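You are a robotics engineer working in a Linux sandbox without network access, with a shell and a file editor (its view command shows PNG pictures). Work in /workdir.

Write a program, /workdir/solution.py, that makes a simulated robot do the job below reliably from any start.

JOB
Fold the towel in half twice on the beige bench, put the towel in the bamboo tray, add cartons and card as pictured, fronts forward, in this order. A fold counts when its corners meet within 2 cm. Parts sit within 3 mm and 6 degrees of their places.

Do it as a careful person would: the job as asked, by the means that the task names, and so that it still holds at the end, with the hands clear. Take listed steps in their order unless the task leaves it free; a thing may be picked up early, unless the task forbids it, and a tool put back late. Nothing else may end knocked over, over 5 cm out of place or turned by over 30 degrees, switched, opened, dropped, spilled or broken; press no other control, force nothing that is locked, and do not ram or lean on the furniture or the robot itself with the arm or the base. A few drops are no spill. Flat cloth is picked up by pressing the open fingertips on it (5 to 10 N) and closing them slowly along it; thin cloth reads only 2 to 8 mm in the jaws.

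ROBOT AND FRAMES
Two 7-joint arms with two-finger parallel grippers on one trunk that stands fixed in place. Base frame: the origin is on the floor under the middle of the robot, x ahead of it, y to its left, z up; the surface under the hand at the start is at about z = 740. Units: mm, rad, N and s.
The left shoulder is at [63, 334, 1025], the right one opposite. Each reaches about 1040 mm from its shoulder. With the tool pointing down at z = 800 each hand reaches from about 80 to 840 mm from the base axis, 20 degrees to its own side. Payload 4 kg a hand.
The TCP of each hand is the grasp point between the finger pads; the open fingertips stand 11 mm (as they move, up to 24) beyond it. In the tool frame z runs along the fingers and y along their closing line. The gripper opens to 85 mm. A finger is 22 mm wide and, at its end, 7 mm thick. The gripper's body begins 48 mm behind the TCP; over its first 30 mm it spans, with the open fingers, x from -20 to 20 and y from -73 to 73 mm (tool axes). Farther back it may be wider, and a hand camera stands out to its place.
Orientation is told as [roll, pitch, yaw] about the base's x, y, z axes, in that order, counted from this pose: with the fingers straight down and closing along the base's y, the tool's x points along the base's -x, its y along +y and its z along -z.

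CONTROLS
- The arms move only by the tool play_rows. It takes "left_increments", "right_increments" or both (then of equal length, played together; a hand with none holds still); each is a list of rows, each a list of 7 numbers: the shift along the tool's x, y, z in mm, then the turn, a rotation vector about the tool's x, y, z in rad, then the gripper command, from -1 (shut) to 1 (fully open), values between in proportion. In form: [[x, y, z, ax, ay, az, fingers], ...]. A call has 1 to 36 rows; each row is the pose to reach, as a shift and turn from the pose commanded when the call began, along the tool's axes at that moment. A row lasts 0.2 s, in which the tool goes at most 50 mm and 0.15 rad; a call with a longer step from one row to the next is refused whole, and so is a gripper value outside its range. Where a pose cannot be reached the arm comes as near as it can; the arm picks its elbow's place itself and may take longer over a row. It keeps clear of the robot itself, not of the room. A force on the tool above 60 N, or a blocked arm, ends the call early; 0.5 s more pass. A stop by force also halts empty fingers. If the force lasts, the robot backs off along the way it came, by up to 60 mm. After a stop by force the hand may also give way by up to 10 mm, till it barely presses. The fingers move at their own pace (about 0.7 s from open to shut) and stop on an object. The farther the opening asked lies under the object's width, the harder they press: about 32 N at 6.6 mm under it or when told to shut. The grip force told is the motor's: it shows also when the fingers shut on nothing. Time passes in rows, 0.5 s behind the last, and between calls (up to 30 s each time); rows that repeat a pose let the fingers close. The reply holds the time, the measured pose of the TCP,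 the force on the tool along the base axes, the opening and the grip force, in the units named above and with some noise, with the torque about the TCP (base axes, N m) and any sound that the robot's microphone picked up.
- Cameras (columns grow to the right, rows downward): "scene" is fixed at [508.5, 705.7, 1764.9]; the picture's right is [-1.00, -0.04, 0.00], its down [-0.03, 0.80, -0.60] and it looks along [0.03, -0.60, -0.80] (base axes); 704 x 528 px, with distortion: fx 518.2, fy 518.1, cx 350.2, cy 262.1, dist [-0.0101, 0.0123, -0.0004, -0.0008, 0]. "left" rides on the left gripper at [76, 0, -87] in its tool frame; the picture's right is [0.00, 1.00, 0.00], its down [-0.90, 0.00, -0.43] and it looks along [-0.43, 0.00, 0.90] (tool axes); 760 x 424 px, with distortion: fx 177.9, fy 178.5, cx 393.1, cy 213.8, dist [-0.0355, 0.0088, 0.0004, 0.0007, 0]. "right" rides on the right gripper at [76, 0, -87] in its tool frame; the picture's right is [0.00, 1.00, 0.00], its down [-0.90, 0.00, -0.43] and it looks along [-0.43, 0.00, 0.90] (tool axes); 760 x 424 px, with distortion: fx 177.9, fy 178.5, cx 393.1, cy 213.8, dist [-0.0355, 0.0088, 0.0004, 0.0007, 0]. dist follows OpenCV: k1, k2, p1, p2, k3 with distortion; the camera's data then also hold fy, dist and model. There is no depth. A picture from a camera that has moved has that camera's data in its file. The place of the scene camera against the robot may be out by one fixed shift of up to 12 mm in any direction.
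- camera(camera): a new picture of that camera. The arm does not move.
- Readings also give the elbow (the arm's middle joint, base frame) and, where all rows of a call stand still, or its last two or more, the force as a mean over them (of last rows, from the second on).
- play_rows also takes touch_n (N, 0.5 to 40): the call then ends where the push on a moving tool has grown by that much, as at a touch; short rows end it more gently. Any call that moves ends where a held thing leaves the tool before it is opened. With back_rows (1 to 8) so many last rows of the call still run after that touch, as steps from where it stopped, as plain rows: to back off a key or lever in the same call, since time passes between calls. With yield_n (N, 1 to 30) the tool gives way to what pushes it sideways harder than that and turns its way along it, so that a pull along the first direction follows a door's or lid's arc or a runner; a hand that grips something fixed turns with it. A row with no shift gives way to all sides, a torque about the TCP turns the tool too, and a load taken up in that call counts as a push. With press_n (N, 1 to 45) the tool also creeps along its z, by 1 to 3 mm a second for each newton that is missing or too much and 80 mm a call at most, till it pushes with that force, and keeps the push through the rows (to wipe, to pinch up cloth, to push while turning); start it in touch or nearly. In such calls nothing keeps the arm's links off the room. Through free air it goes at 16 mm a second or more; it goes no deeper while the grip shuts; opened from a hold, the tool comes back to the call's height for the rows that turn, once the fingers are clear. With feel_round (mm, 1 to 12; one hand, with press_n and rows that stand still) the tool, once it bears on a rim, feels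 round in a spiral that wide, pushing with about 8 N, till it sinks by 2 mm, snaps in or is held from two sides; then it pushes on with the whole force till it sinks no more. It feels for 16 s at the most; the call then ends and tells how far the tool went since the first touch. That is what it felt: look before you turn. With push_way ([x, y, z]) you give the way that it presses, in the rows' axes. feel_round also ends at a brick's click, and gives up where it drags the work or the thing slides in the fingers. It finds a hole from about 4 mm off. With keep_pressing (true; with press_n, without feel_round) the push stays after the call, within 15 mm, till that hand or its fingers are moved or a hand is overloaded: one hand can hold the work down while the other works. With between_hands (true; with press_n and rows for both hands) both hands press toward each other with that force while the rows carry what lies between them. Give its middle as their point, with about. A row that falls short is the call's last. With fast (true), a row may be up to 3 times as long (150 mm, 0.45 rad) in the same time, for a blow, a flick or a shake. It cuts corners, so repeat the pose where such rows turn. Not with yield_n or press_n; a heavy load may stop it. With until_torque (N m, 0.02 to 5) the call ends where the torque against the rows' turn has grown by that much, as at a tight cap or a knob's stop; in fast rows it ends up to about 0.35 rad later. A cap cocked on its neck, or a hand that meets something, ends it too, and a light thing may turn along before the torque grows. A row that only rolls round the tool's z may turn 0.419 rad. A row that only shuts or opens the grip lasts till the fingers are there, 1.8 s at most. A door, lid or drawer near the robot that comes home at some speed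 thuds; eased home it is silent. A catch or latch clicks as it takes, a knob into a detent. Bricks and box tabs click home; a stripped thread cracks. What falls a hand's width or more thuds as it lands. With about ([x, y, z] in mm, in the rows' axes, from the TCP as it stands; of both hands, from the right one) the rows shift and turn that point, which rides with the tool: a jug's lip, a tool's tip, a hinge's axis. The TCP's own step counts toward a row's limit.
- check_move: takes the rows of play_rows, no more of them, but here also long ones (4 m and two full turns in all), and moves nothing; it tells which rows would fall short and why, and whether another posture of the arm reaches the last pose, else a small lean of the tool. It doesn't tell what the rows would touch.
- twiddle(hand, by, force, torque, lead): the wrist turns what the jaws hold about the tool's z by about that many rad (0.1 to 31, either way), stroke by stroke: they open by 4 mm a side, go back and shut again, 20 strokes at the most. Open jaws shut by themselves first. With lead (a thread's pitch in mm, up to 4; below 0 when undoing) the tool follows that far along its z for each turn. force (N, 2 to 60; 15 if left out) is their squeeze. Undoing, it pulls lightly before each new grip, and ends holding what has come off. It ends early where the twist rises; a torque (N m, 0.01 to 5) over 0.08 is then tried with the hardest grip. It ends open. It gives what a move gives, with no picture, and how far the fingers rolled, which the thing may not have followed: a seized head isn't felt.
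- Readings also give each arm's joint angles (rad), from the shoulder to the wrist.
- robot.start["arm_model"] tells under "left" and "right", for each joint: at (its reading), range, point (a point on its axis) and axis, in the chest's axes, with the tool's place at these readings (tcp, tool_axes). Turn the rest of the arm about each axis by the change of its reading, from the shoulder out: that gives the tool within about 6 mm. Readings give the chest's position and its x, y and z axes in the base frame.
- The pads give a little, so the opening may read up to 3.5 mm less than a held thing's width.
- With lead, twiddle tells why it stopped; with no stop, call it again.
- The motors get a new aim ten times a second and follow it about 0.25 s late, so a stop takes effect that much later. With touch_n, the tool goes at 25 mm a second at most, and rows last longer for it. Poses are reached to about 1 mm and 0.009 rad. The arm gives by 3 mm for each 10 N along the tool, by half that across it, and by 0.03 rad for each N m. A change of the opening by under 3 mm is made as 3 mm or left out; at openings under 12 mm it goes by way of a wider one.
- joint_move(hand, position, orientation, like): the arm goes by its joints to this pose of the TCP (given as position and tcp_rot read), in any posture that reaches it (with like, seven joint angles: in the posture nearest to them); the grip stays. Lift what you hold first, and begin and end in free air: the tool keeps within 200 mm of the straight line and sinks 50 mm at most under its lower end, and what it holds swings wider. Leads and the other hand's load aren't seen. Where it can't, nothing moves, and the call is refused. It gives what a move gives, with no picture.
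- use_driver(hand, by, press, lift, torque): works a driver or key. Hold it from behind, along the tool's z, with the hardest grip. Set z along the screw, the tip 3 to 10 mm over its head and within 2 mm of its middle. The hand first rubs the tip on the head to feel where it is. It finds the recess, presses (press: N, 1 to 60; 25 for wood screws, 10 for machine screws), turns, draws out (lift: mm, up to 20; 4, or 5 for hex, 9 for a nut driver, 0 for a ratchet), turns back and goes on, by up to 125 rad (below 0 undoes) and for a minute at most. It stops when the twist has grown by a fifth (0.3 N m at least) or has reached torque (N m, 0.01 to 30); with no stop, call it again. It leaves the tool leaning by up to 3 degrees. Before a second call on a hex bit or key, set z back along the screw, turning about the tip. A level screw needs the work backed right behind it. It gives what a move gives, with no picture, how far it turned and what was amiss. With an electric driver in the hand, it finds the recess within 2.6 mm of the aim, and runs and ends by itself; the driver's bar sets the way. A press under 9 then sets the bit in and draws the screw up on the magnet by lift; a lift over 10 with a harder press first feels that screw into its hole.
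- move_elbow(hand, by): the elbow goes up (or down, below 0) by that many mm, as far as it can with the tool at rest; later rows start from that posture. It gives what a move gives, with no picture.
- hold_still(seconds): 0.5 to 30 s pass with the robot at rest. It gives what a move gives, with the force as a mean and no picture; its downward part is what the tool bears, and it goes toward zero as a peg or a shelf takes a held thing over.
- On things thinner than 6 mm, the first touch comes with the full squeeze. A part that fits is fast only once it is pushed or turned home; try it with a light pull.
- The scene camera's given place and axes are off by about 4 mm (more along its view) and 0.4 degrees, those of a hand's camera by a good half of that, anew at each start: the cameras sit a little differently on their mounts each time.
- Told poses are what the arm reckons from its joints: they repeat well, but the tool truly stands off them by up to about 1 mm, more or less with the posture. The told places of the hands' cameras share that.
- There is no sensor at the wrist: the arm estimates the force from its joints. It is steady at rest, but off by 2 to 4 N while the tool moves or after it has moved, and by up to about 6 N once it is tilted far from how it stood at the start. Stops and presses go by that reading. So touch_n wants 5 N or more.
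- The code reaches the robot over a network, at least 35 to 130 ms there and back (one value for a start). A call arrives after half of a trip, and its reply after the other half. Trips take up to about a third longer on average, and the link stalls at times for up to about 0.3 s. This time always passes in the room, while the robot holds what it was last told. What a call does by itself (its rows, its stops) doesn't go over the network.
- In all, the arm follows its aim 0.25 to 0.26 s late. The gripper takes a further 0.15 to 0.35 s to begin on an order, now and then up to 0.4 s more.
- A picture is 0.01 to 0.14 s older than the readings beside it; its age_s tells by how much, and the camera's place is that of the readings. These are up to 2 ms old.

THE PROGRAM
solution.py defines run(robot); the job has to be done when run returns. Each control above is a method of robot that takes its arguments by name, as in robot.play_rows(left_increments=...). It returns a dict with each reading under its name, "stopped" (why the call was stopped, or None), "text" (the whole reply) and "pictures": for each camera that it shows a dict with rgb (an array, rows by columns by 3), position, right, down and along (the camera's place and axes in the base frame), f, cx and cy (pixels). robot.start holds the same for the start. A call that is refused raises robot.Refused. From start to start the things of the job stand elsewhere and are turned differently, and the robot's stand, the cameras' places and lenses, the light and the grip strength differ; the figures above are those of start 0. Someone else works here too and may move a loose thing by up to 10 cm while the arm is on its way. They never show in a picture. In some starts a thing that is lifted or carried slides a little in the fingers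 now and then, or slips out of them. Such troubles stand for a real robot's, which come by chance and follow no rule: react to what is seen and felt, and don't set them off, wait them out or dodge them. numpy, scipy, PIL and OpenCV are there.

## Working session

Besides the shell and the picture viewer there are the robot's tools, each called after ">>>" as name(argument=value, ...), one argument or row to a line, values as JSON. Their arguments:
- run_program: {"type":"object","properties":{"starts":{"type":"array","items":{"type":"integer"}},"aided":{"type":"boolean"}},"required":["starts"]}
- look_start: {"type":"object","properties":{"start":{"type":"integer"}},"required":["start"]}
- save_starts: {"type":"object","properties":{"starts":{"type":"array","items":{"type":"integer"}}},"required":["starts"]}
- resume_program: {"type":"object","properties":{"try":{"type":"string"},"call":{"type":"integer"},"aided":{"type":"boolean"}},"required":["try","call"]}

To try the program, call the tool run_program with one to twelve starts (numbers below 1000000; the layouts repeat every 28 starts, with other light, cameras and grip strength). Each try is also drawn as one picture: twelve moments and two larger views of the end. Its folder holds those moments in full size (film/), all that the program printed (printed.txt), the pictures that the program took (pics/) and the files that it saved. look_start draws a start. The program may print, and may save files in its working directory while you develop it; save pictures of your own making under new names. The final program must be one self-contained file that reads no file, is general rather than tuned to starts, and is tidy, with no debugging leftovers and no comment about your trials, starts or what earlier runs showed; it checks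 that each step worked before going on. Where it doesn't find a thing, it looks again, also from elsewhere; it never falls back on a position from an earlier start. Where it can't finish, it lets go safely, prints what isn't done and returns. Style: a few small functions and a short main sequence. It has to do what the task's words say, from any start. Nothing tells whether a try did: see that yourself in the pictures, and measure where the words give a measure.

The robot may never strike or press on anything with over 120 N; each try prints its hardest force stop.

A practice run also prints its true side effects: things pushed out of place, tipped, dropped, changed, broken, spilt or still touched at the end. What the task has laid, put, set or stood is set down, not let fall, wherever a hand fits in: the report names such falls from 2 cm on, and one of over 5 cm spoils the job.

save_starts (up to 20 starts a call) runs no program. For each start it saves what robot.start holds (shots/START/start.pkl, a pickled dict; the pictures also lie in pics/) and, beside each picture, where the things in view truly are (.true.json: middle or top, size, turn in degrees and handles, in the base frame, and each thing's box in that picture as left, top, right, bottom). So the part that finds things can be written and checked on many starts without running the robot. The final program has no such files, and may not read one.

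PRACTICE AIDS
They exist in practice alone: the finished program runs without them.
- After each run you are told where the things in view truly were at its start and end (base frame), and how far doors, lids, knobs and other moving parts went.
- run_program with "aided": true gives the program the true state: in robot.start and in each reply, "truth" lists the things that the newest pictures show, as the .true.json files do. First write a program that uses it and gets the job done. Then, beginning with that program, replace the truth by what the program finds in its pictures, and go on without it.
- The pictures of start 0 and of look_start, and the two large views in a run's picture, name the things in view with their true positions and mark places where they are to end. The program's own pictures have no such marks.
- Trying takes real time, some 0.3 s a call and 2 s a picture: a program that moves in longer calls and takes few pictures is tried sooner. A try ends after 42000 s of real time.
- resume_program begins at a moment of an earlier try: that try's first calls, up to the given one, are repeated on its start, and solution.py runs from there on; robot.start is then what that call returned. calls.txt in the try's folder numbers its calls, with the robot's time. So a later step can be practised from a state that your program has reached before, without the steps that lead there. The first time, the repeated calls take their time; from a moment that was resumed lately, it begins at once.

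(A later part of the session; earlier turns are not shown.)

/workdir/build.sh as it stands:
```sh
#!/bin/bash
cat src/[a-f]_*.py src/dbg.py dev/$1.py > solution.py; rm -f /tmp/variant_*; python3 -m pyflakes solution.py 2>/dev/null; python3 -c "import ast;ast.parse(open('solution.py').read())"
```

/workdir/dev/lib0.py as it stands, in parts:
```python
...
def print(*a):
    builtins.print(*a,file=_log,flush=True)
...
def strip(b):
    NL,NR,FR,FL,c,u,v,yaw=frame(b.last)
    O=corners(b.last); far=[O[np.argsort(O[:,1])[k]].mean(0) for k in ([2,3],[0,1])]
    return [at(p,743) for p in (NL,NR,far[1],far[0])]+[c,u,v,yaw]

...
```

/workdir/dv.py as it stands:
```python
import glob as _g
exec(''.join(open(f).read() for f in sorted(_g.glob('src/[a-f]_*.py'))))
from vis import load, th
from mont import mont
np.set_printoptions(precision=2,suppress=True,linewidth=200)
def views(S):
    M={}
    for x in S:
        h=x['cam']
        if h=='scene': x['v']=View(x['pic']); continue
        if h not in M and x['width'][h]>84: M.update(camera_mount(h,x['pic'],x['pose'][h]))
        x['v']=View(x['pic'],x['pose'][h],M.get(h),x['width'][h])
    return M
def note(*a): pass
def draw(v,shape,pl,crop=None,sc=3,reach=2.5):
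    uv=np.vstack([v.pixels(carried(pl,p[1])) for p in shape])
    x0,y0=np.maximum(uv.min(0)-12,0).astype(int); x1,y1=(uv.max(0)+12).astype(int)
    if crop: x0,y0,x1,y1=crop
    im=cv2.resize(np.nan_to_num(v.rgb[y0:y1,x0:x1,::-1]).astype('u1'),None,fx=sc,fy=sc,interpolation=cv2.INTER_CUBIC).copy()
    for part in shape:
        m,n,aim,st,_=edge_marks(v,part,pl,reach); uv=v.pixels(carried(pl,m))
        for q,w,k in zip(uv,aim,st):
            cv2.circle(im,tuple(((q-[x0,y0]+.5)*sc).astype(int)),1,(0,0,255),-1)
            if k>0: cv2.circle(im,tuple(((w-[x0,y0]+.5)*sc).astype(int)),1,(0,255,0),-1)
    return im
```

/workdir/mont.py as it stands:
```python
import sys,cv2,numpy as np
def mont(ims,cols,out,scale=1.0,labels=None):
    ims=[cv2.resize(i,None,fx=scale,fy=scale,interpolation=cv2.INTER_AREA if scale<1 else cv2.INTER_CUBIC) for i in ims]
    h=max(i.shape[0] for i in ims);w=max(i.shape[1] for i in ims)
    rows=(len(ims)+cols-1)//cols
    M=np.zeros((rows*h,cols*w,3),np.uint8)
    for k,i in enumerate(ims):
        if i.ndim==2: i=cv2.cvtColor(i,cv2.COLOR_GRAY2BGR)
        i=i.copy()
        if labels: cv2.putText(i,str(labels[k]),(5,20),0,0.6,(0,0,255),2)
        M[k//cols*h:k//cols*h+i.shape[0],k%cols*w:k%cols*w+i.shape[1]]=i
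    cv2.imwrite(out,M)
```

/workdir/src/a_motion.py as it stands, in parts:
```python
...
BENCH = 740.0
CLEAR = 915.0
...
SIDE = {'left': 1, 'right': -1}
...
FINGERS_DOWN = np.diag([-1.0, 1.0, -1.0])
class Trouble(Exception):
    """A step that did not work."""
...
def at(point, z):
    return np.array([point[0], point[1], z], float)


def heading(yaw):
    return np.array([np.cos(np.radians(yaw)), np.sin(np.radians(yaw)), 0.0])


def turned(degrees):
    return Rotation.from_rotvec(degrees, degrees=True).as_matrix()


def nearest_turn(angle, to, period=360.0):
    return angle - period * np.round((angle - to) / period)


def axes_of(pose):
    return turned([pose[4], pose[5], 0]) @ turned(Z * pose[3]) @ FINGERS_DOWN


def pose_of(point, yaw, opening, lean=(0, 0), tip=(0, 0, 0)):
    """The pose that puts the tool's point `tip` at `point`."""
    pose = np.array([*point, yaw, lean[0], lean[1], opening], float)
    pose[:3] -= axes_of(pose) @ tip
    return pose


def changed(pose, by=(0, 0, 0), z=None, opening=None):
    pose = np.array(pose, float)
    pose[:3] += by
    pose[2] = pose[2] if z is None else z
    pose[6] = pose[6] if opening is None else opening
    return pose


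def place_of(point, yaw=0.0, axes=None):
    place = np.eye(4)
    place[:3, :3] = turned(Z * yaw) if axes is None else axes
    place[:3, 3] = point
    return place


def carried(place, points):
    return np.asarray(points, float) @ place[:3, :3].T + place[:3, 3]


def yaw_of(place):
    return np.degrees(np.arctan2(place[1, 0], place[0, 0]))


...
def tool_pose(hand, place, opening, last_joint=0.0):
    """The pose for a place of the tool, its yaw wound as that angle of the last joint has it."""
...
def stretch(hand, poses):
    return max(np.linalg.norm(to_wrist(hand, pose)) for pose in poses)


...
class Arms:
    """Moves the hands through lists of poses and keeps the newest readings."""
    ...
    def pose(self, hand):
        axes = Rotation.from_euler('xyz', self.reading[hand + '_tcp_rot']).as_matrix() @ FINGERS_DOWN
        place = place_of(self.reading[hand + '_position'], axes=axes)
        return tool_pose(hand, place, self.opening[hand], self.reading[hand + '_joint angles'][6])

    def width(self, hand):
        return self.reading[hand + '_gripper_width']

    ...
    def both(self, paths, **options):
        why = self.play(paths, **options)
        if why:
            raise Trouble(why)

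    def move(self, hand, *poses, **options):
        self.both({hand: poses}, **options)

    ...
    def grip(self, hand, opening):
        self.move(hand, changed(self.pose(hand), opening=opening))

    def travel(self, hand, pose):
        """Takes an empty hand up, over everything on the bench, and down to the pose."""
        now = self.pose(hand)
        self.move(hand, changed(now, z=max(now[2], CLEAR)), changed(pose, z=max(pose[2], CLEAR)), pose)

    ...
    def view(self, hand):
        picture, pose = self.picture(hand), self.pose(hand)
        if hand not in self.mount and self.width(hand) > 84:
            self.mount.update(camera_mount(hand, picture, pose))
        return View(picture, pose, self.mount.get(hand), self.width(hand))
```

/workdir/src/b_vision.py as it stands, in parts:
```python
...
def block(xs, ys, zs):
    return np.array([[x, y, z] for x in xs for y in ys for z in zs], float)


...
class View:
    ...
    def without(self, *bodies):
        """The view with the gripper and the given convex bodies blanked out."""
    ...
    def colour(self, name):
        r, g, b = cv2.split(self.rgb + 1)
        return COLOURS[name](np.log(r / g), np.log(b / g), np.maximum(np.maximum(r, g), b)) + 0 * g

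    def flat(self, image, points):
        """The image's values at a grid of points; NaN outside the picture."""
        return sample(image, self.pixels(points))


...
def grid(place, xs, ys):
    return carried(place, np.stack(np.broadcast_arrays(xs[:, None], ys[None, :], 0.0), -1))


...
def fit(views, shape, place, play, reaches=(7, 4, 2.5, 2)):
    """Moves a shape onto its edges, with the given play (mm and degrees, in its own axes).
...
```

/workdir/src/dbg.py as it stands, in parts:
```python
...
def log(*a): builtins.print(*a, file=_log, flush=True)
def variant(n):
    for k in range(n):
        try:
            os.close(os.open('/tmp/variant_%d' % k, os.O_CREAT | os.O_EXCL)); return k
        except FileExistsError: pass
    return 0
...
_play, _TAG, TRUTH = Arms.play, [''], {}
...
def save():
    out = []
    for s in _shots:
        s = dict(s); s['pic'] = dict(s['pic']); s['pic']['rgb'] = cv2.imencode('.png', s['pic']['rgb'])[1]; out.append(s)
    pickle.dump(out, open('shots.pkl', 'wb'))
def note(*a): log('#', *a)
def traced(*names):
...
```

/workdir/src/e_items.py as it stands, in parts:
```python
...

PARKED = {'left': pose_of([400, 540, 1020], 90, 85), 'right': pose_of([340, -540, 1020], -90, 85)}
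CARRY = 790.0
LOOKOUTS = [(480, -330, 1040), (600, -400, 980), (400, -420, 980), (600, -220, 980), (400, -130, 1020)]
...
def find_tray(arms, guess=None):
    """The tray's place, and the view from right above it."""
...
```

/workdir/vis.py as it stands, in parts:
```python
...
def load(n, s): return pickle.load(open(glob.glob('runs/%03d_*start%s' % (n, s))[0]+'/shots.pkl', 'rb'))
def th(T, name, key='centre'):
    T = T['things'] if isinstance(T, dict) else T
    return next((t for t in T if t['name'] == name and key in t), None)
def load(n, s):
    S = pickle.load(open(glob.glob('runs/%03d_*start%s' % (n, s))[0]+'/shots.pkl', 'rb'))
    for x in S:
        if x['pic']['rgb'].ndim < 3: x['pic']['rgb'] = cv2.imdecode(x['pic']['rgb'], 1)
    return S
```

```bash
cd /workdir && python3 - <<'E'
p='src/e_items.py'; s=open(p).read()
s=s.replace("PARKED = {'left': pose_of([400, 540, 1020], 90, 85), 'right': pose_of([340, -540, 1020], -90, 85)}\n","")
open(p,'w').write(s)
E
cat > src/d_towel.py <<'E'


# ---------------------------------------------------------------- finding the towel
# The towel's origin is its middle on the bench, x the way that runs most nearly ahead.

TOWEL = np.array([317.0, 314.0])


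def largest(mask):
    """The mask's largest patch, filled in."""
    contours = cv2.findContours(mask.astype(np.uint8), cv2.RETR_EXTERNAL, cv2.CHAIN_APPROX_NONE)[0]
    return cv2.drawContours(np.zeros(mask.shape, np.uint8), sorted(contours, key=cv2.contourArea)[-1:], -1, 1, cv2.FILLED)


def grown(mask, pixels):
    return cv2.dilate(mask, cv2.getStructuringElement(cv2.MORPH_ELLIPSE, (2 * pixels + 1,) * 2))


class Cloth:
    """The towel in a view: the tightest rectangle round it, how well it fills that, and its white stripes."""

    def __init__(self, view, height):
        points = grid(place_of(Z * (BENCH + height)), np.arange(150, 1100, 1.5), np.arange(-550, 750, 1.5))
        rgb = view.flat(view.without().rgb, points)
        near = largest(grown((view.flat(view.colour('teal'), points) > 0.5).astype(np.uint8), 9))
        if near.sum() < 3000:
            raise Trouble('the towel is not in view')
        red, _, blue = cv2.split(rgb / np.nanmedian(rgb[grown(near, 6) > near], axis=0))
        mask = largest((blue - red > 0.19) & (near > 0))
        self.points, self.white = points[mask > 0], points[(mask > 0) & (red > 0.65)]
        self.whole = not np.isnan(red[grown(mask, 3) > 0]).any()
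        middle, size, angle = cv2.minAreaRect(self.points[:, :2].astype(np.float32))
        self.place = place_of(at(middle, BENCH), nearest_turn(angle, 0, 90))
        self.size = np.ptp(carried(np.linalg.inv(self.place), self.points), axis=0)[:2] + 1
        self.fill = len(self.points) * 1.5 ** 2 / self.size.prod()


def bench_edge(view, y):
    """The x of the bench's red front edge."""
    xs = np.arange(150, 560, 2.0)
    red = np.nan_to_num(view.flat(view.colour('red'), grid(place_of(Z * BENCH), xs, y + np.arange(-200, 50, 5.0))))
    found = xs[grown((red > 0.3).astype(np.uint8), 1).mean(axis=1) > 0.6]
    if not len(found):
        raise Trouble('the edge of the bench is not in view')
    return found.max()


# ---------------------------------------------------------------- folding the towel and laying it in the tray

PARKED = {'left': pose_of([400, 540, 1020], 90, 85), 'right': pose_of([340, -540, 1020], -90, 85)}
FINGER_END = np.array([0, 0, 23.5])
FINGER_EDGE = np.array([-11, 0, 23.5])
SPLAY = 22.0


def touching(hand, place, point, yaw, lean, opening, tip=FINGER_EDGE):
    """The pose with the fingers' `tip` at a point of the place, turned and leaning in that place's axes."""
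    axes = turned(Y * lean[1]) @ turned(X * lean[0]) @ turned(Z * yaw) @ FINGERS_DOWN
    return tool_pose(hand, place @ place_of(point - axes @ tip, axes=axes), opening)


def pressing(arms, paths, force):
    hand = next(iter(paths))
    arms.both(paths, press_n=force, push_way=(-axes_of(arms.pose(hand))[2]).tolist())


def pinch(arms, poses, force):
    """Presses the open fingertips on the cloth and closes them along it; returns the thinnest hold."""
    arms.both({hand: [pose] for hand, pose in poses.items()})
    pressing(arms, {hand: [arms.pose(hand)] * 6 for hand in poses}, force)
    wide = max(pose[6] for pose in poses.values())
    openings = [*np.linspace(wide, 14, int(np.ceil((wide - 14) / 9)) + 1)[1:], 0, 0]
    pressing(arms, {hand: [changed(arms.pose(hand), opening=opening) for opening in openings] for hand in poses}, force)
    return min(arms.width(hand) for hand in poses)


def on_middle_line(hand, place, ahead, height, opening, forward=0.0):
    """A hand's pose near its own side edge of the towel, leaning out to that side."""
    point = np.array([ahead, SIDE[hand] * (TOWEL[1] / 2 - 25), height])
    return touching(hand, place, point, 90 * SIDE[hand], (-SPLAY * SIDE[hand], -forward), opening)


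def flat_towel(view, place):
    return fit([view.without()], [('teal', block(*np.outer(TOWEL, (-0.5, 0.5)), (0, 5)), True)], place, (10, 10, 0.1, 0, 0, 3))


def fold_once(arms, towel, strip):
    """Lifts the towel by its middle line with both hands and lays it down doubled, the crease toward the robot."""
    arms.both({hand: [on_middle_line(hand, towel, 0, 150, 85)] for hand in SIDE})
    seen = {hand: flat_towel(arms.view(hand), towel) for hand in SIDE}
    note('seen', *[(p[:2, 3], round(yaw_of(p), 1), round(k, 2)) for p, k in seen.values()])
    if any(share < 0.5 or np.linalg.norm(place[:3, 3] - towel[:3, 3]) > 12 for place, share in seen.values()):
        raise Trouble('the towel is no longer where it was')
    if pinch(arms, {hand: on_middle_line(hand, seen[hand][0], P['m'], 9, 32) for hand in SIDE}, 7) < 2:
        raise Trouble('the towel was not pinched up')
    arms.both({hand: [on_middle_line(hand, seen[hand][0], 0, 185, 0), on_middle_line(hand, strip, 280, 174, 0, 28)]
               for hand in SIDE}, step=35)
    ramp = [(230, 151, 28), (180, 141, 28), (145, 127, 22), (110, 105, 17), (-20, 15, 10)]
    arms.both({hand: [on_middle_line(hand, strip, ahead, height, 0, forward) for ahead, height, forward in ramp]
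               for hand in SIDE}, step=17)
    stroke = [(-20, 15), (-24, 37), (1, 37), (1, 15), (-29, 10), (-49, 8), (-49, 30)]
    arms.both({hand: [on_middle_line(hand, strip, ahead, height, 30) for ahead, height in stroke] for hand in SIDE}, step=14)
    arms.both({hand: [changed(arms.pose(hand), z=CLEAR)] for hand in SIDE})


def fold_again(arms, strip, length):
    """With the left hand, turns the strip's right end over onto its left end."""
    def on_strip(along, height, lean, opening=0):
        return touching('left', strip, np.array([P['dx'] * (lean < -51), along - length / 2, height]), 270, (lean, 0), opening)

    arms.travel('left', on_strip(10, 110, 42, 45))
    if pinch(arms, {'left': on_strip(10, 12, 42, 45)}, 10) < 6.3:
        raise Trouble('both layers of the towel were not pinched up')
    radius = length / 2 - 22
    arc = [on_strip(10 + radius * (1 - np.cos(t)), 8 + radius * np.sin(t), max(42 - 67 * t, -52))
           for t in [*np.linspace(0.08, 1.4, 16), *np.linspace(1.52, 2.5, 9)]]
    arms.move('left', *arc, on_strip(length - P['back'], 55, -52), step=15)
    arms.grip('left', 50)
    arms.move('left', on_strip(length - P['back'] + 35, 70, -52, 50), on_strip(length - P['back'] + 60, 155, -52, 50), step=20)


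def lay_in_tray(arms, stack, tray):
    """With the right hand, takes the folded towel near its closed corner and trails it into the tray."""
    def at_point(place, point, yaw, opening=0):
        lean = P['lean'] * heading(yaw + 180)
        return touching('right', place, np.array(point, float), yaw, (lean[0], lean[1]), opening, FINGER_END)

    arms.travel('right', at_point(stack, (-39, -39, 100), -135, 70))
    if pinch(arms, {'right': at_point(stack, (-39, -39, 28), -135, 70)}, 10) < 11:
        raise Trouble('not all layers of the towel were pinched up')
    low = arms.pose('right')[2] - BENCH - 23.5
    way = [((-10, 160, 75), -100), ((0, 90, 75), -95), ((0, 20, 75), -110), ((-18, -18, 75), -135), ((-39, -39, low + 8), -135)]
    arms.move('right', changed(arms.pose('right'), z=805), *[at_point(tray, point, yaw) for point, yaw in way], step=15)
    pressing(arms, {'right': [arms.pose('right')] * 4}, 4)
    pressing(arms, {'right': [changed(arms.pose('right'), opening=opening) for opening in (30, 45, 70)]}, 4)
    arms.move('right', changed(arms.pose('right'), z=CLEAR), step=30)
E
cat >> src/dbg.py <<'E'
P = dict(m=2, dx=2, back=50, lean=0)
def corners_now(tag, ref=None):
    T = TRUTH.get('towel')
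    if not T or 'own_corners' not in T: log('GAP', tag, 'unknown'); return None
    O = np.array(T['own_corners'], float)
    if tag == 'fold1':
        log('GAP1 top-bottom right', (O[2] - O[1]).astype(int).tolist(), 'left', (O[3] - O[0]).astype(int).tolist(), 'at', O[0].astype(int).tolist(), 'top', T['top_z'])
    else:
        log('GAP', tag, '%.0f' % max(np.linalg.norm(p[:2] - q[:2]) for p in O for q in O), 'rel', (O - [*O[0, :2], 740]).astype(int).tolist(), 'top', T['top_z'])
    return O
E
cat > dev/g1.py <<'E'
traced('find_tray','pinch','bench_edge')
def show(c): log('cloth', c.place[:2,3], '%.1f'%yaw_of(c.place), c.size, '%.2f'%c.fill, c.whole); return c
def run(robot):
    log('variant', variant(12)); a = Arms(robot)
    try:
        a.both({'left': [pose_of([430,260,1050],90,85)], 'right': [pose_of(LOOKOUTS[0], -90, 85)]})
        tray,_ = find_tray(a)
        v=a.view('left'); c=show(Cloth(v,5)); e=bench_edge(v,c.place[1,3])
        towel,share=flat_towel(v,c.place); log('towel',towel[:2,3],yaw_of(towel),share,TRUTH['towel']['centre'])
        xs=max(e+95,405); y0=max(tray[1,3]+146,16,554-np.sqrt(705**2-(xs-63)**2)); strip=place_of([xs,y0+157,BENCH])
        log('strip',strip[:2,3],'stretch',[round(stretch(h,[on_middle_line(h,towel,0,z,0)])) for h in SIDE for z in (9,150,185)])
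        fold_once(a,towel,strip)
        a.both({'right':[PARKED['right']],'left':[pose_of(at(strip[:3,3]+Y*40,980),90,85)]})
        a.travel('left',pose_of(at(strip[:3,3]-Y*10,960),270,85))
        c=show(Cloth(a.view('left'),8)); corners_now('fold1')
        fold_again(a,c.place,c.size[1])
        a.travel('left',pose_of(at(strip[:3,3]+Y*60,915),270,85))
        c=show(Cloth(a.view('left'),15)); corners_now('fold2')
        a.move('left',changed(PARKED['left'],by=0*X)+[0,0,0,180,0,0,0])
        for P['lean'] in (0,5,10,15,20,25):
            l=P['lean']*heading(45)
            if stretch('right',[touching('right',c.place,np.array([-39,-39,z]),-135,l[:2],0,FINGER_END) for z in (28,100)])<722: break
        log('lean',P['lean'])
        lay_in_tray(a,c.place,tray)
        tray,v=find_tray(a,tray); c=show(Cloth(v,20)); corners_now('tray')
    except Trouble as t: print('NOT DONE', t)
    finally: save()
E
./build.sh g1; python3 - <<'E'
import pickle,json
for s in range(28):
    T=json.load(open('/workdir/shots/%d/pics/000_scene.true.json'%s)) if False else None
E
ls shots/0 shots/0/pics
```

```text
shots/0:
pics
start.pkl

shots/0/pics:
000_left.json
000_left.png
000_left.true.json
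000_right.json
000_right.png
000_right.true.json
000_scene.json
000_scene.png
000_scene.true.json
```

```bash
cd /workdir && cat > t_a.py <<'E'
exec(open('dv.py').read())
import json,glob
from vis import th
for s in range(28):
    T=[]
    for f in glob.glob('shots/%d/pics/*.true.json'%s):
        t=json.load(open(f)); T+= t['things'] if isinstance(t,dict) else t
    w=th(T,'towel'); tr=th(T,'bamboo tray','top')
    if not w or not tr: print(s,'?'); continue
    O=np.array(w['own_corners'],float); u=(O[2]+O[3]-O[0]-O[1]); yaw=np.degrees(np.arctan2(u[1],u[0]))
    towel=place_of(at(O.mean(0),740),yaw); e=tr['top'][0]-168; ty=tr['top'][1]
    xs=max(e+95,405); y0=max(ty+146,16,554-np.sqrt(705**2-(xs-63)**2)); strip=place_of([xs,y0+157,BENCH])
    print(s,towel[:2,3],round(yaw),'e',e,'ty',ty,'strip',strip[:2,3],[round(stretch(h,[on_middle_line(h,towel,0,z,0)])) for h in SIDE for z in (9,150,185)],[round(stretch(h,[on_middle_line(h,strip,280,174,0,28)])) for h in SIDE],[round(stretch(h,[on_middle_line(h,strip,-49,8,0)])) for h in SIDE])
E
python3 t_a.py
```

```text
0 [617.25 113.  ] 16 e 405.0 ty -252.0 strip [500. 173.] [490, 520, 533, 656, 679, 689] [600, 648] [399, 469]
1 [524.25 121.5 ] 14 e 305.0 ty -252.0 strip [405. 173.] [404, 440, 455, 565, 592, 603] [510, 566] [307, 394]
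2 [651.5  139.25] 18 e 405.0 ty -252.0 strip [500. 173.] [515, 543, 556, 708, 729, 738] [600, 648] [399, 469]
3 [526.25 126.75] 13 e 305.0 ty -252.0 strip [405. 173.] [412, 448, 463, 563, 590, 601] [510, 566] [307, 394]
4 [578.  143.5] 16 e 305.0 ty -202.0 strip [405. 173.] [452, 484, 498, 631, 654, 665] [510, 566] [307, 394]
5 [650.5  209.75] 5 e 455.0 ty -202.0 strip [550.   201.24] [581, 607, 618, 678, 700, 710] [652, 704] [454, 526]
6 [623.75 165.5 ] 5 e 355.0 ty -202.0 strip [450. 173.] [547, 574, 586, 635, 659, 669] [552, 605] [351, 428]
7 [504.5 204.5] 12 e 255.0 ty -202.0 strip [405. 173.] [408, 444, 459, 576, 602, 613] [510, 566] [307, 394]
8 [609.5 125.5] 12 e 355.0 ty -252.0 strip [450. 173.] [496, 526, 539, 639, 662, 673] [552, 605] [351, 428]
9 [494.75 117.75] 5 e 255.0 ty -302.0 strip [405. 173.] [412, 448, 463, 500, 529, 542] [510, 566] [307, 394]
10 [507.5 238.5] 8 e 255.0 ty -102.0 strip [405. 201.] [436, 470, 484, 583, 609, 620] [516, 580] [316, 413]
11 [516.    68.25] 1 e 305.0 ty -302.0 strip [405. 173.] [451, 484, 498, 484, 514, 527] [510, 566] [307, 394]
12 [494.   146.25] -9 e 255.0 ty -252.0 strip [405. 173.] [474, 505, 519, 460, 492, 505] [510, 566] [307, 394]
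13 [495.  181.5] -6 e 255.0 ty -152.0 strip [405. 173.] [467, 498, 512, 491, 521, 534] [510, 566] [307, 394]
14 [747.75 225.5 ] 7 e 455.0 ty -152.0 strip [550.   201.24] [671, 693, 703, 781, 800, 808] [652, 704] [454, 526]
15 [678.   185.75] -4 e 455.0 ty -202.0 strip [550.   201.24] [642, 665, 675, 658, 680, 690] [652, 704] [454, 526]
16 [487.5  307.25] 16 e 255.0 ty -102.0 strip [405. 201.] [416, 451, 466, 637, 661, 671] [516, 580] [316, 413]
17 [607.   210.25] -12 e 355.0 ty -152.0 strip [450. 173.] [607, 632, 642, 580, 606, 617] [552, 605] [351, 428]
18 [516.75 166.5 ] 3 e 305.0 ty -152.0 strip [405. 173.] [448, 480, 494, 534, 562, 574] [510, 566] [307, 394]
19 [540.75 141.75] 4 e 305.0 ty -252.0 strip [405. 173.] [465, 497, 510, 547, 574, 586] [510, 566] [307, 394]
20 [562.75 146.5 ] -2 e 355.0 ty -202.0 strip [450. 173.] [513, 542, 554, 545, 573, 584] [552, 605] [351, 428]
21 [449.    75.25] 0 e 255.0 ty -252.0 strip [405. 173.] [386, 424, 439, 422, 457, 472] [510, 566] [307, 394]
22 [567.25 288.75] 19 e 305.0 ty -102.0 strip [405. 201.] [466, 497, 511, 703, 724, 734] [516, 580] [316, 413]
23 [612.75 263.5 ] 2 e 355.0 ty -102.0 strip [450. 201.] [570, 596, 607, 661, 684, 694] [557, 617] [358, 446]
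24 [568.5  138.25] 6 e 355.0 ty -202.0 strip [450. 173.] [483, 513, 526, 580, 606, 617] [552, 605] [351, 428]
25 [501.75 245.75] 10 e 305.0 ty -102.0 strip [405. 201.] [426, 460, 475, 590, 615, 626] [516, 580] [316, 413]
26 [561.5 129.5] 6 e 355.0 ty -252.0 strip [450. 173.] [477, 508, 521, 568, 594, 606] [552, 605] [351, 428]
27 [457.25 261.75] 13 e 255.0 ty -102.0 strip [405. 201.] [381, 419, 435, 573, 599, 610] [516, 580] [316, 413]
```

>>> run_program(
  starts=[0,1,4,5,7,9,12,15,16,17,21,23],
  aided=true,
)

```text
start 0: the program ran to its end; ended at 13 s after 7 calls; force stops 0; side effects: none; picture: runs/017_start0/film.png
truly, at the start (base frame, mm): towel middle [617.0, 112.0, 743.0], its own corners [[423.0, 222.0, 745.0], [506.0, -81.0, 743.0], [812.0, 5.0, 743.0], [728.0, 306.0, 743.0]], 100% lying open; beige bench top [815.0, -30.0, 740.0], turned -90.0 degrees; bamboo tray top [573.0, -252.0, 745.0], turned -90.0 degrees; price card middle [474.0, -442.0, 776.0], turned 169.0 degrees; small cream carton middle [756.0, -421.0, 785.0], turned 124.0 degrees; large wash carton middle [592.0, -397.0, 807.0], turned -86.0 degrees; price card rest middle [474.0, -442.0, 751.0], turned 169.0 degrees; bamboo tray middle [594.0, -252.0, 755.0], turned -90.0 degrees
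truly, at the end (base frame, mm): towel middle [617.0, 112.0, 743.0], its own corners [[423.0, 222.0, 745.0], [506.0, -81.0, 743.0], [812.0, 5.0, 743.0], [728.0, 306.0, 743.0]], 100% lying open; beige bench top [815.0, -30.0, 740.0], turned -90.0 degrees; bamboo tray top [573.0, -252.0, 745.0], turned -90.0 degrees; price card middle [474.0, -442.0, 776.0], turned 169.0 degrees; small cream carton middle [756.0, -421.0, 785.0], turned 124.0 degrees; large wash carton middle [592.0, -397.0, 807.0], turned -86.0 degrees; bamboo tray middle [594.0, -252.0, 755.0], turned -90.0 degrees; price card rest middle [474.0, -442.0, 751.0], turned 169.0 degrees
NOT DONE the edge of the bench is not in view

start 1: the program ran to its end; ended at 93 s after 35 calls; force stops 0; side effects: face towel is still touched; picture: runs/017_start1/film.png
truly, at the start (base frame, mm): towel middle [524.0, 121.0, 743.0], its own corners [[333.0, 235.0, 745.0], [408.0, -69.0, 743.0], [716.0, 8.0, 743.0], [640.0, 312.0, 743.0]], 100% lying open; beige bench top [715.0, -30.0, 740.0], turned -90.0 degrees; bamboo tray top [473.0, -252.0, 745.0], turned -90.0 degrees; price card middle [403.0, -424.0, 776.0], turned 172.0 degrees; small cream carton middle [722.0, -379.0, 785.0], turned 31.0 degrees; large wash carton middle [497.0, -431.0, 807.0], turned 138.0 degrees; price card rest middle [403.0, -424.0, 751.0], turned 172.0 degrees; header card middle [715.0, -689.0, 841.0], turned 0.0 degrees; bamboo tray middle [494.0, -252.0, 755.0], turned -90.0 degrees; lane divider middle [715.0, -730.0, 798.0], turned 0.0 degrees; card rest middle [715.0, -710.0, 755.0], turned 0.0 degrees; new bud box middle [630.0, -835.0, 778.0], turned -86.0 degrees
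truly, at the end (base frame, mm): towel middle [441.0, 218.0, 751.0], its own corners [[505.0, 318.0, 743.0], [520.0, 113.0, 743.0], [491.0, 329.0, 754.0], [511.0, 318.0, 748.0]], 29% lying open; beige bench top [715.0, -30.0, 740.0], turned -90.0 degrees; bamboo tray top [473.0, -252.0, 745.0], turned -90.0 degrees; price card middle [403.0, -424.0, 776.0], turned 172.0 degrees; small cream carton middle [722.0, -379.0, 785.0], turned 31.0 degrees; large wash carton middle [497.0, -431.0, 807.0], turned 138.0 degrees; bamboo tray middle [494.0, -252.0, 755.0], turned -90.0 degrees
NOT DONE not all layers of the towel were pinched up

start 4: the program ran to its end; ended at 13 s after 7 calls; force stops 0; side effects: none; picture: runs/017_start4/film.png
truly, at the start (base frame, mm): towel middle [578.0, 143.0, 743.0], its own corners [[384.0, 252.0, 745.0], [468.0, -51.0, 743.0], [772.0, 36.0, 747.0], [688.0, 337.0, 743.0]], 100% lying open; beige bench top [715.0, 20.0, 740.0], turned -90.0 degrees; bamboo tray top [473.0, -202.0, 745.0], turned -90.0 degrees; price card middle [404.0, -374.0, 776.0], turned -147.0 degrees; small cream carton middle [732.0, -422.0, 785.0], turned -94.0 degrees; large wash carton middle [579.0, -371.0, 807.0], turned -95.0 degrees; new bud box middle [630.0, -785.0, 778.0], turned -86.0 degrees; bamboo tray middle [494.0, -202.0, 755.0], turned -90.0 degrees; header card middle [715.0, -639.0, 841.0], turned 0.0 degrees; price card rest middle [404.0, -374.0, 751.0], turned -147.0 degrees
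truly, at the end (base frame, mm): towel middle [578.0, 143.0, 743.0], its own corners [[384.0, 252.0, 745.0], [468.0, -51.0, 743.0], [772.0, 36.0, 747.0], [688.0, 337.0, 743.0]], 100% lying open; beige bench top [715.0, 20.0, 740.0], turned -90.0 degrees; bamboo tray top [473.0, -202.0, 745.0], turned -90.0 degrees; price card middle [404.0, -374.0, 776.0], turned -147.0 degrees; small cream carton middle [732.0, -422.0, 785.0], turned -94.0 degrees; large wash carton middle [579.0, -371.0, 807.0], turned -95.0 degrees; bamboo tray middle [494.0, -202.0, 755.0], turned -90.0 degrees; price card rest middle [404.0, -374.0, 751.0], turned -147.0 degrees; leaflet middle [900.0, -143.0, 873.0], turned -74.0 degrees
NOT DONE the edge of the bench is not in view

start 5: the program ran to its end; ended at 102 s after 35 calls; force stops 0; side effects: face towel is still touched; picture: runs/017_start5/film.png
truly, at the start (base frame, mm): towel middle [650.0, 209.0, 743.0], its own corners [[480.0, 353.0, 745.0], [505.0, 40.0, 743.0], [822.0, 67.0, 743.0], [795.0, 379.0, 743.0]], 100% lying open; beige bench top [865.0, 20.0, 740.0], turned -90.0 degrees; bamboo tray top [623.0, -202.0, 745.0], turned -90.0 degrees; price card middle [555.0, -375.0, 776.0], turned 157.0 degrees; small cream carton middle [759.0, -373.0, 785.0], turned 21.0 degrees; large wash carton middle [654.0, -386.0, 807.0], turned -5.0 degrees
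truly, at the end (base frame, mm): towel middle [558.0, 286.0, 752.0], its own corners [[645.0, 344.0, 743.0], [641.0, 338.0, 762.0], [644.0, 353.0, 754.0], [652.0, 342.0, 748.0]], 24% lying open; beige bench top [865.0, 20.0, 740.0], turned -90.0 degrees; price card middle [555.0, -375.0, 776.0], turned 157.0 degrees; small cream carton middle [759.0, -373.0, 785.0], turned 21.0 degrees; large wash carton middle [654.0, -386.0, 807.0], turned -5.0 degrees
NOT DONE not all layers of the towel were pinched up

start 7: the program ran to its end; ended at 106 s after 42 calls; force stops 0; side effects: none; picture: runs/017_start7/film.png
truly, at the start (base frame, mm): towel middle [504.0, 204.0, 743.0], its own corners [[318.0, 326.0, 745.0], [381.0, 18.0, 743.0], [692.0, 84.0, 743.0], [627.0, 390.0, 743.0]], 100% lying open; beige bench top [665.0, 20.0, 740.0], turned -90.0 degrees; bamboo tray top [423.0, -202.0, 745.0], turned -90.0 degrees; price card middle [328.0, -382.0, 776.0], turned -167.0 degrees; small cream carton middle [472.0, -424.0, 785.0], turned -136.0 degrees; large wash carton middle [609.0, -399.0, 807.0], turned -103.0 degrees; new bud box middle [580.0, -785.0, 778.0], turned -86.0 degrees; bamboo tray middle [444.0, -202.0, 755.0], turned -90.0 degrees; leaflet middle [865.0, -66.0, 873.0], turned -78.0 degrees; header card middle [665.0, -639.0, 841.0], turned 0.0 degrees
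truly, at the end (base frame, mm): towel middle [409.0, -190.0, 760.0], its own corners [[479.0, -104.0, 756.0], [482.0, -135.0, 767.0], [476.0, -111.0, 763.0], [486.0, -111.0, 755.0]], 24% lying open; beige bench top [665.0, 20.0, 740.0], turned -90.0 degrees; bamboo tray top [423.0, -202.0, 745.0], turned -90.0 degrees; price card middle [328.0, -382.0, 776.0], turned -167.0 degrees; small cream carton middle [472.0, -424.0, 785.0], turned -136.0 degrees; large wash carton middle [609.0, -399.0, 807.0], turned -103.0 degrees; bamboo tray middle [444.0, -202.0, 755.0], turned -90.0 degrees; price card rest middle [328.0, -382.0, 751.0], turned -167.0 degrees

start 9: the program ran to its end; ended at 13 s after 7 calls; force stops 0; side effects: none; picture: runs/017_start9/film.png
truly, at the start (base frame, mm): towel middle [494.0, 117.0, 743.0], its own corners [[324.0, 260.0, 745.0], [350.0, -53.0, 743.0], [667.0, -24.0, 743.0], [638.0, 288.0, 743.0]], 100% lying open; beige bench top [665.0, -80.0, 740.0], turned -90.0 degrees; bamboo tray top [423.0, -302.0, 745.0], turned -90.0 degrees; price card middle [330.0, -455.0, 776.0], turned -166.0 degrees; small cream carton middle [513.0, -485.0, 785.0], turned -134.0 degrees; large wash carton middle [638.0, -426.0, 807.0], turned 122.0 degrees; price card rest middle [330.0, -455.0, 751.0], turned -166.0 degrees; bamboo tray middle [444.0, -302.0, 755.0], turned -90.0 degrees; header card middle [665.0, -739.0, 841.0], turned 0.0 degrees; lane divider middle [665.0, -780.0, 798.0], turned 0.0 degrees; card rest middle [665.0, -760.0, 755.0], turned 0.0 degrees
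truly, at the end (base frame, mm): towel middle [494.0, 117.0, 743.0], its own corners [[324.0, 260.0, 745.0], [350.0, -53.0, 743.0], [667.0, -24.0, 743.0], [638.0, 288.0, 743.0]], 100% lying open; beige bench top [665.0, -80.0, 740.0], turned -90.0 degrees; bamboo tray top [423.0, -302.0, 745.0], turned -90.0 degrees; price card middle [330.0, -455.0, 776.0], turned -166.0 degrees; small cream carton middle [513.0, -485.0, 785.0], turned -134.0 degrees; large wash carton middle [638.0, -426.0, 807.0], turned 122.0 degrees; bamboo tray middle [444.0, -302.0, 755.0], turned -90.0 degrees; price card rest middle [330.0, -455.0, 751.0], turned -166.0 degrees
NOT DONE the edge of the bench is not in view

start 12: the program ran to its end; ended at 13 s after 7 calls; force stops 0; side effects: none; picture: runs/017_start12/film.png
truly, at the start (base frame, mm): towel middle [494.0, 146.0, 743.0], its own corners [[363.0, 326.0, 745.0], [312.0, 16.0, 743.0], [626.0, -33.0, 743.0], [675.0, 276.0, 743.0]], 100% lying open; beige bench top [665.0, -30.0, 740.0], turned -90.0 degrees; bamboo tray top [423.0, -252.0, 745.0], turned -90.0 degrees; price card middle [341.0, -418.0, 776.0], turned -166.0 degrees; small cream carton middle [630.0, -483.0, 785.0], turned 64.0 degrees; large wash carton middle [448.0, -439.0, 807.0], turned 95.0 degrees; header card middle [665.0, -689.0, 841.0], turned 0.0 degrees; lane divider middle [665.0, -730.0, 798.0], turned 0.0 degrees; card rest middle [665.0, -710.0, 755.0], turned 0.0 degrees; price card rest middle [341.0, -418.0, 751.0], turned -166.0 degrees; bamboo tray middle [444.0, -252.0, 755.0], turned -90.0 degrees; new bud box middle [580.0, -835.0, 778.0], turned -86.0 degrees; new bud box middle [668.0, -835.0,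 778.0], turned 93.0 degrees; new bud box middle [756.0, -835.0, 778.0], turned -96.0 degrees
truly, at the end (base frame, mm): towel middle [494.0, 146.0, 743.0], its own corners [[363.0, 326.0, 745.0], [312.0, 16.0, 743.0], [626.0, -33.0, 743.0], [675.0, 276.0, 743.0]], 100% lying open; beige bench top [665.0, -30.0, 740.0], turned -90.0 degrees; bamboo tray top [423.0, -252.0, 745.0], turned -90.0 degrees; price card middle [341.0, -418.0, 776.0], turned -166.0 degrees; small cream carton middle [630.0, -483.0, 785.0], turned 64.0 degrees; large wash carton middle [448.0, -439.0, 807.0], turned 95.0 degrees; bamboo tray middle [444.0, -252.0, 755.0], turned -90.0 degrees; price card rest middle [341.0, -418.0, 751.0], turned -166.0 degrees; leaflet middle [803.0, -136.0, 873.0], turned -89.0 degrees
NOT DONE the edge of the bench is not in view

start 15: the program ran to its end; ended at 104 s after 35 calls; force stops 0; side effects: face towel is still touched; picture: runs/017_start15/film.png
truly, at the start (base frame, mm): towel middle [677.0, 185.0, 743.0], its own corners [[532.0, 354.0, 745.0], [508.0, 41.0, 743.0], [825.0, 18.0, 743.0], [847.0, 330.0, 743.0]], 100% lying open; beige bench top [865.0, 20.0, 740.0], turned -90.0 degrees; bamboo tray top [623.0, -202.0, 745.0], turned -90.0 degrees; price card middle [544.0, -380.0, 776.0], turned -177.0 degrees; small cream carton middle [765.0, -378.0, 785.0], turned -124.0 degrees; large wash carton middle [665.0, -380.0, 807.0], turned -45.0 degrees; bamboo tray middle [644.0, -202.0, 755.0], turned -90.0 degrees
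truly, at the end (base frame, mm): towel middle [576.0, 278.0, 752.0], its own corners [[656.0, 344.0, 743.0], [652.0, 335.0, 762.0], [656.0, 350.0, 756.0], [663.0, 343.0, 748.0]], 24% lying open; beige bench top [865.0, 20.0, 740.0], turned -90.0 degrees; bamboo tray top [623.0, -202.0, 745.0], turned -90.0 degrees; price card middle [544.0, -380.0, 776.0], turned -177.0 degrees; small cream carton middle [765.0, -378.0, 785.0], turned -124.0 degrees; large wash carton middle [665.0, -380.0, 807.0], turned -45.0 degrees; bamboo tray middle [644.0, -202.0, 755.0], turned -90.0 degrees
NOT DONE not all layers of the towel were pinched up

start 16: the program ran to its end; ended at 7 s after 6 calls; force stops 0; side effects: none; picture: runs/017_start16/film.png
truly, at the start (base frame, mm): towel middle [487.0, 307.0, 743.0], its own corners [[293.0, 415.0, 745.0], [377.0, 113.0, 743.0], [683.0, 200.0, 743.0], [597.0, 501.0, 743.0]], 100% lying open; beige bench top [665.0, 120.0, 740.0], turned -90.0 degrees; bamboo tray top [423.0, -102.0, 745.0], turned -90.0 degrees; price card middle [314.0, -299.0, 776.0], turned 179.0 degrees; small cream carton middle [660.0, -177.0, 785.0], turned -142.0 degrees; large wash carton middle [526.0, -267.0, 807.0], turned 1.0 degrees; bamboo tray middle [444.0, -102.0, 755.0], turned -90.0 degrees; price card rest middle [314.0, -299.0, 751.0], turned 179.0 degrees; header card middle [665.0, -539.0, 841.0], turned 0.0 degrees
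truly, at the end (base frame, mm): towel middle [487.0, 307.0, 743.0], its own corners [[293.0, 415.0, 745.0], [377.0, 113.0, 743.0], [683.0, 200.0, 743.0], [597.0, 501.0, 743.0]], 100% lying open; beige bench top [665.0, 120.0, 740.0], turned -90.0 degrees; bamboo tray top [423.0, -102.0, 745.0], turned -90.0 degrees; price card middle [314.0, -299.0, 776.0], turned 179.0 degrees; small cream carton middle [660.0, -177.0, 785.0], turned -142.0 degrees; large wash carton middle [526.0, -267.0, 807.0], turned 1.0 degrees; bamboo tray middle [444.0, -102.0, 755.0], turned -90.0 degrees; price card rest middle [314.0, -299.0, 751.0], turned 179.0 degrees
NOT DONE the edge of the bench is not in view

start 17: the program ran to its end; ended at 7 s after 6 calls; force stops 0; side effects: none; picture: runs/017_start17/film.png
truly, at the start (base frame, mm): towel middle [606.0, 210.0, 743.0], its own corners [[485.0, 396.0, 745.0], [419.0, 89.0, 743.0], [730.0, 25.0, 743.0], [794.0, 331.0, 743.0]], 100% lying open; beige bench top [765.0, 70.0, 740.0], turned -90.0 degrees; bamboo tray top [523.0, -152.0, 745.0], turned -90.0 degrees; price card middle [428.0, -338.0, 776.0], turned 175.0 degrees; small cream carton middle [555.0, -330.0, 785.0], turned 86.0 degrees; large wash carton middle [639.0, -322.0, 807.0], turned 101.0 degrees; price card rest middle [428.0, -338.0, 751.0], turned 175.0 degrees; bamboo tray middle [544.0, -152.0, 755.0], turned -90.0 degrees
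truly, at the end (base frame, mm): towel middle [606.0, 210.0, 743.0], its own corners [[485.0, 396.0, 745.0], [419.0, 89.0, 743.0], [730.0, 25.0, 743.0], [794.0, 331.0, 743.0]], 100% lying open; beige bench top [765.0, 70.0, 740.0], turned -90.0 degrees; bamboo tray top [523.0, -152.0, 745.0], turned -90.0 degrees; price card middle [428.0, -338.0, 776.0], turned 175.0 degrees; small cream carton middle [555.0, -330.0, 785.0], turned 86.0 degrees; large wash carton middle [639.0, -322.0, 807.0], turned 101.0 degrees; bamboo tray middle [544.0, -152.0, 755.0], turned -90.0 degrees; price card rest middle [428.0, -338.0, 751.0], turned 175.0 degrees; leaflet middle [926.0, -24.0, 873.0], turned -75.0 degrees
NOT DONE the edge of the bench is not in view

start 21: the program ran to its end; ended at 16 s after 10 calls; force stops 0; side effects: none; picture: runs/017_start21/film.png
truly, at the start (base frame, mm): towel middle [448.0, 75.0, 743.0], its own corners [[290.0, 231.0, 745.0], [291.0, -83.0, 743.0], [609.0, -80.0, 743.0], [606.0, 233.0, 743.0]], 100% lying open; beige bench top [665.0, -30.0, 740.0], turned -90.0 degrees; bamboo tray top [423.0, -252.0, 745.0], turned -90.0 degrees; price card middle [313.0, -409.0, 776.0], turned -176.0 degrees; small cream carton middle [763.0, -422.0, 785.0], turned 20.0 degrees; large wash carton middle [449.0, -456.0, 807.0], turned 78.0 degrees; header card middle [665.0, -689.0, 841.0], turned 0.0 degrees; card rest middle [665.0, -710.0, 755.0], turned 0.0 degrees; price card rest middle [313.0, -409.0, 751.0], turned -176.0 degrees; bamboo tray middle [444.0, -252.0, 755.0], turned -90.0 degrees; new bud box middle [580.0, -835.0, 778.0], turned -86.0 degrees; new bud box middle [668.0, -835.0, 778.0], turned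 93.0 degrees; new bud box middle [756.0, -835.0, 778.0], turned -96.0 degrees
truly, at the end (base frame, mm): towel middle [448.0, 75.0, 743.0], its own corners [[290.0, 231.0, 745.0], [291.0, -83.0, 743.0], [609.0, -80.0, 743.0], [606.0, 233.0, 743.0]], 100% lying open; beige bench top [665.0, -30.0, 740.0], turned -90.0 degrees; bamboo tray top [423.0, -252.0, 745.0], turned -90.0 degrees; price card middle [313.0, -409.0, 776.0], turned -176.0 degrees; small cream carton middle [763.0, -422.0, 785.0], turned 20.0 degrees; large wash carton middle [449.0, -456.0, 807.0], turned 78.0 degrees; bamboo tray middle [444.0, -252.0, 755.0], turned -90.0 degrees
NOT DONE the towel is no longer where it was

start 23: the program ran to its end; ended at 8 s after 6 calls; force stops 0; side effects: none; picture: runs/017_start23/film.png
truly, at the start (base frame, mm): towel middle [612.0, 263.0, 743.0], its own corners [[449.0, 414.0, 745.0], [460.0, 101.0, 743.0], [777.0, 113.0, 743.0], [765.0, 426.0, 743.0]], 100% lying open; beige bench top [765.0, 120.0, 740.0], turned -90.0 degrees; bamboo tray top [523.0, -102.0, 745.0], turned -90.0 degrees; price card middle [431.0, -292.0, 776.0], turned 169.0 degrees; small cream carton middle [548.0, -267.0, 785.0], turned -158.0 degrees; large wash carton middle [704.0, -269.0, 807.0], turned 51.0 degrees; price card rest middle [431.0, -292.0, 751.0], turned 169.0 degrees; bamboo tray middle [544.0, -102.0, 755.0], turned -90.0 degrees; header card middle [765.0, -539.0, 841.0], turned 0.0 degrees
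truly, at the end (base frame, mm): towel middle [612.0, 263.0, 743.0], its own corners [[449.0, 414.0, 745.0], [460.0, 101.0, 743.0], [777.0, 113.0, 743.0], [765.0, 426.0, 743.0]], 100% lying open; beige bench top [765.0, 120.0, 740.0], turned -90.0 degrees; bamboo tray top [523.0, -102.0, 745.0], turned -90.0 degrees; price card middle [431.0, -292.0, 776.0], turned 169.0 degrees; small cream carton middle [548.0, -267.0, 785.0], turned -158.0 degrees; large wash carton middle [704.0, -269.0, 807.0], turned 51.0 degrees; bamboo tray middle [544.0, -102.0, 755.0], turned -90.0 degrees; price card rest middle [431.0, -292.0, 751.0], turned 169.0 degrees; leaflet middle [942.0, -97.0, 873.0], turned -87.0 degrees
NOT DONE the edge of the bench is not in view
```

```bash
cd /workdir && for s in 1 5 7 15 21; do echo == $s; grep -E "^(GAP|cloth|towel|#|> pinch|strip|lean|> bench)" runs/017_start$s/log.txt | cut -c1-200; done; python3 - <<'E'
exec(open('dv.py').read())
ims=[]
for s in (0,4,21,5):
    S=load(17,s); L=[x for x in S if x['cam']=='left']
    ims.append(L[0 if s!=21 else 1]['pic']['rgb'][...,::-1])
mont(ims,2,'v/m.png',.8)
E
```

```text
== 1
cloth [527.  120.8] 14.0 [324.4 318.6] 0.87 False
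> bench_edge = 302.00
towel [527.6 120.2] 14.405932361137252 0.8333333333333333 [524.0, 121.0, 743.0]
strip [405. 173.] stretch [406, 442, 457, 570, 596, 607]
# seen (array([526.5, 118.5]), np.float64(13.8), np.float64(0.69)) (array([526.2, 120.9]), np.float64(14.3), np.float64(0.66))
> pinch = 4.40
cloth [429.  171.5] -1.4 [167.8 325.7] 0.95 True
GAP1 top-bottom right [7, 1, 7] left [6, 0, 5] at [504, 331, 743] top 756.0
> pinch = 7.60
cloth [441.1 205.7] 3.6 [179.4 253.8] 0.72 False
GAP fold2 216 rel [[0, 0, 3], [45, -195, 3], [-14, 13, 14], [5, 0, 8]] top 773.0
lean 0
> pinch = 8.00
== 5
cloth [651.1 207.8] 5.0 [323.5 321.2] 0.98 True
> bench_edge = 450.00
towel [651.7 207.3] 4.758538777112906 0.9553571428571429 [650.0, 209.0, 743.0]
strip [545.  196.5] stretch [582, 607, 619, 678, 700, 710]
# seen (array([650.7, 207.7]), np.float64(4.5), np.float64(0.72)) (array([650. , 208.6]), np.float64(5.0), np.float64(0.95))
> pinch = 3.60
cloth [560.1 192.5] -4.5 [168.4 325.5] 0.94 True
GAP1 top-bottom right [3, -1, 6] left [7, -1, 5] at [641, 347, 743] top 756.0
> pinch = 8.90
cloth [563.9 269.7] -2.4 [166.6 173.5] 0.92 True
GAP fold2 14 rel [[0, 0, 3], [-5, -5, 22], [-2, 9, 15], [7, -2, 8]] top 776.0
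lean 25
> pinch = 4.00
== 7
cloth [506.5 204.6] 12.5 [324.  320.7] 0.98 True
> bench_edge = 252.00
towel [506.4 204.3] 12.024439923585831 0.96875 [504.0, 204.0, 743.0]
strip [405. 173.] stretch [409, 445, 460, 578, 604, 615]
# seen (array([505.8, 204.6]), np.float64(12.1), np.float64(0.78)) (array([504.3, 204.1]), np.float64(12.2), np.float64(0.71))
> pinch = 4.80
cloth [440.7 169.8] 0.3 [167.  325.2] 0.95 True
GAP1 top-bottom right [0, -5, 6] left [7, -4, 5] at [511, 334, 743] top 758.0
> pinch = 9.90
cloth [438.9 249.4] 3.3 [166.4 171.6] 0.93 True
GAP fold2 18 rel [[0, 0, 3], [-6, -8, 22], [-7, 7, 15], [7, -5, 8]] top 779.0
lean 0
> pinch = 12.80
cloth [ 406.8 -190.1] 2.2 [168.8 167.5] 0.87 True
GAP tray 31 rel [[0, 0, 16], [3, -31, 27], [-3, -7, 23], [7, -7, 15]] top 789.0
== 15
cloth [679.8 184.6] -3.6 [324.6 321.7] 0.98 True
> bench_edge = 452.00
towel [681. 184.] -4.148989843148044 0.9375 [677.0, 185.0, 743.0]
strip [547.  198.4] stretch [644, 667, 678, 660, 683, 693]
# seen (array([678.7, 184. ]), np.float64(-4.3), np.float64(0.78)) (array([676.1, 184.8]), np.float64(-3.8), np.float64(0.92))
> pinch = 4.80
cloth [580.4 197. ] -1.2 [169.2 322.1] 0.94 True
GAP1 top-bottom right [3, 1, 7] left [8, -1, 5] at [652, 356, 743] top 754.0
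> pinch = 8.80
cloth [581.4 270.1] 1.9 [163.3 173.2] 0.93 True
GAP fold2 15 rel [[0, 0, 3], [-5, -8, 22], [-1, 6, 15], [8, -1, 8]] top 775.0
lean 25
> pinch = 8.80
== 21
cloth [447.  120.5] 0.0 [322. 226.] 0.98 False
> bench_edge = 248.00
towel [446.3 120.5] 0.17115937619820953 0.4615384615384615 [448.0, 75.0, 743.0]
strip [405. 173.] stretch [386, 423, 439, 438, 472, 486]
# seen (array([446.6, 120.5]), np.float64(0.1), np.float64(0.34)) (array([447.4, 120.5]), np.float64(-0.2), np.float64(0.29))
```

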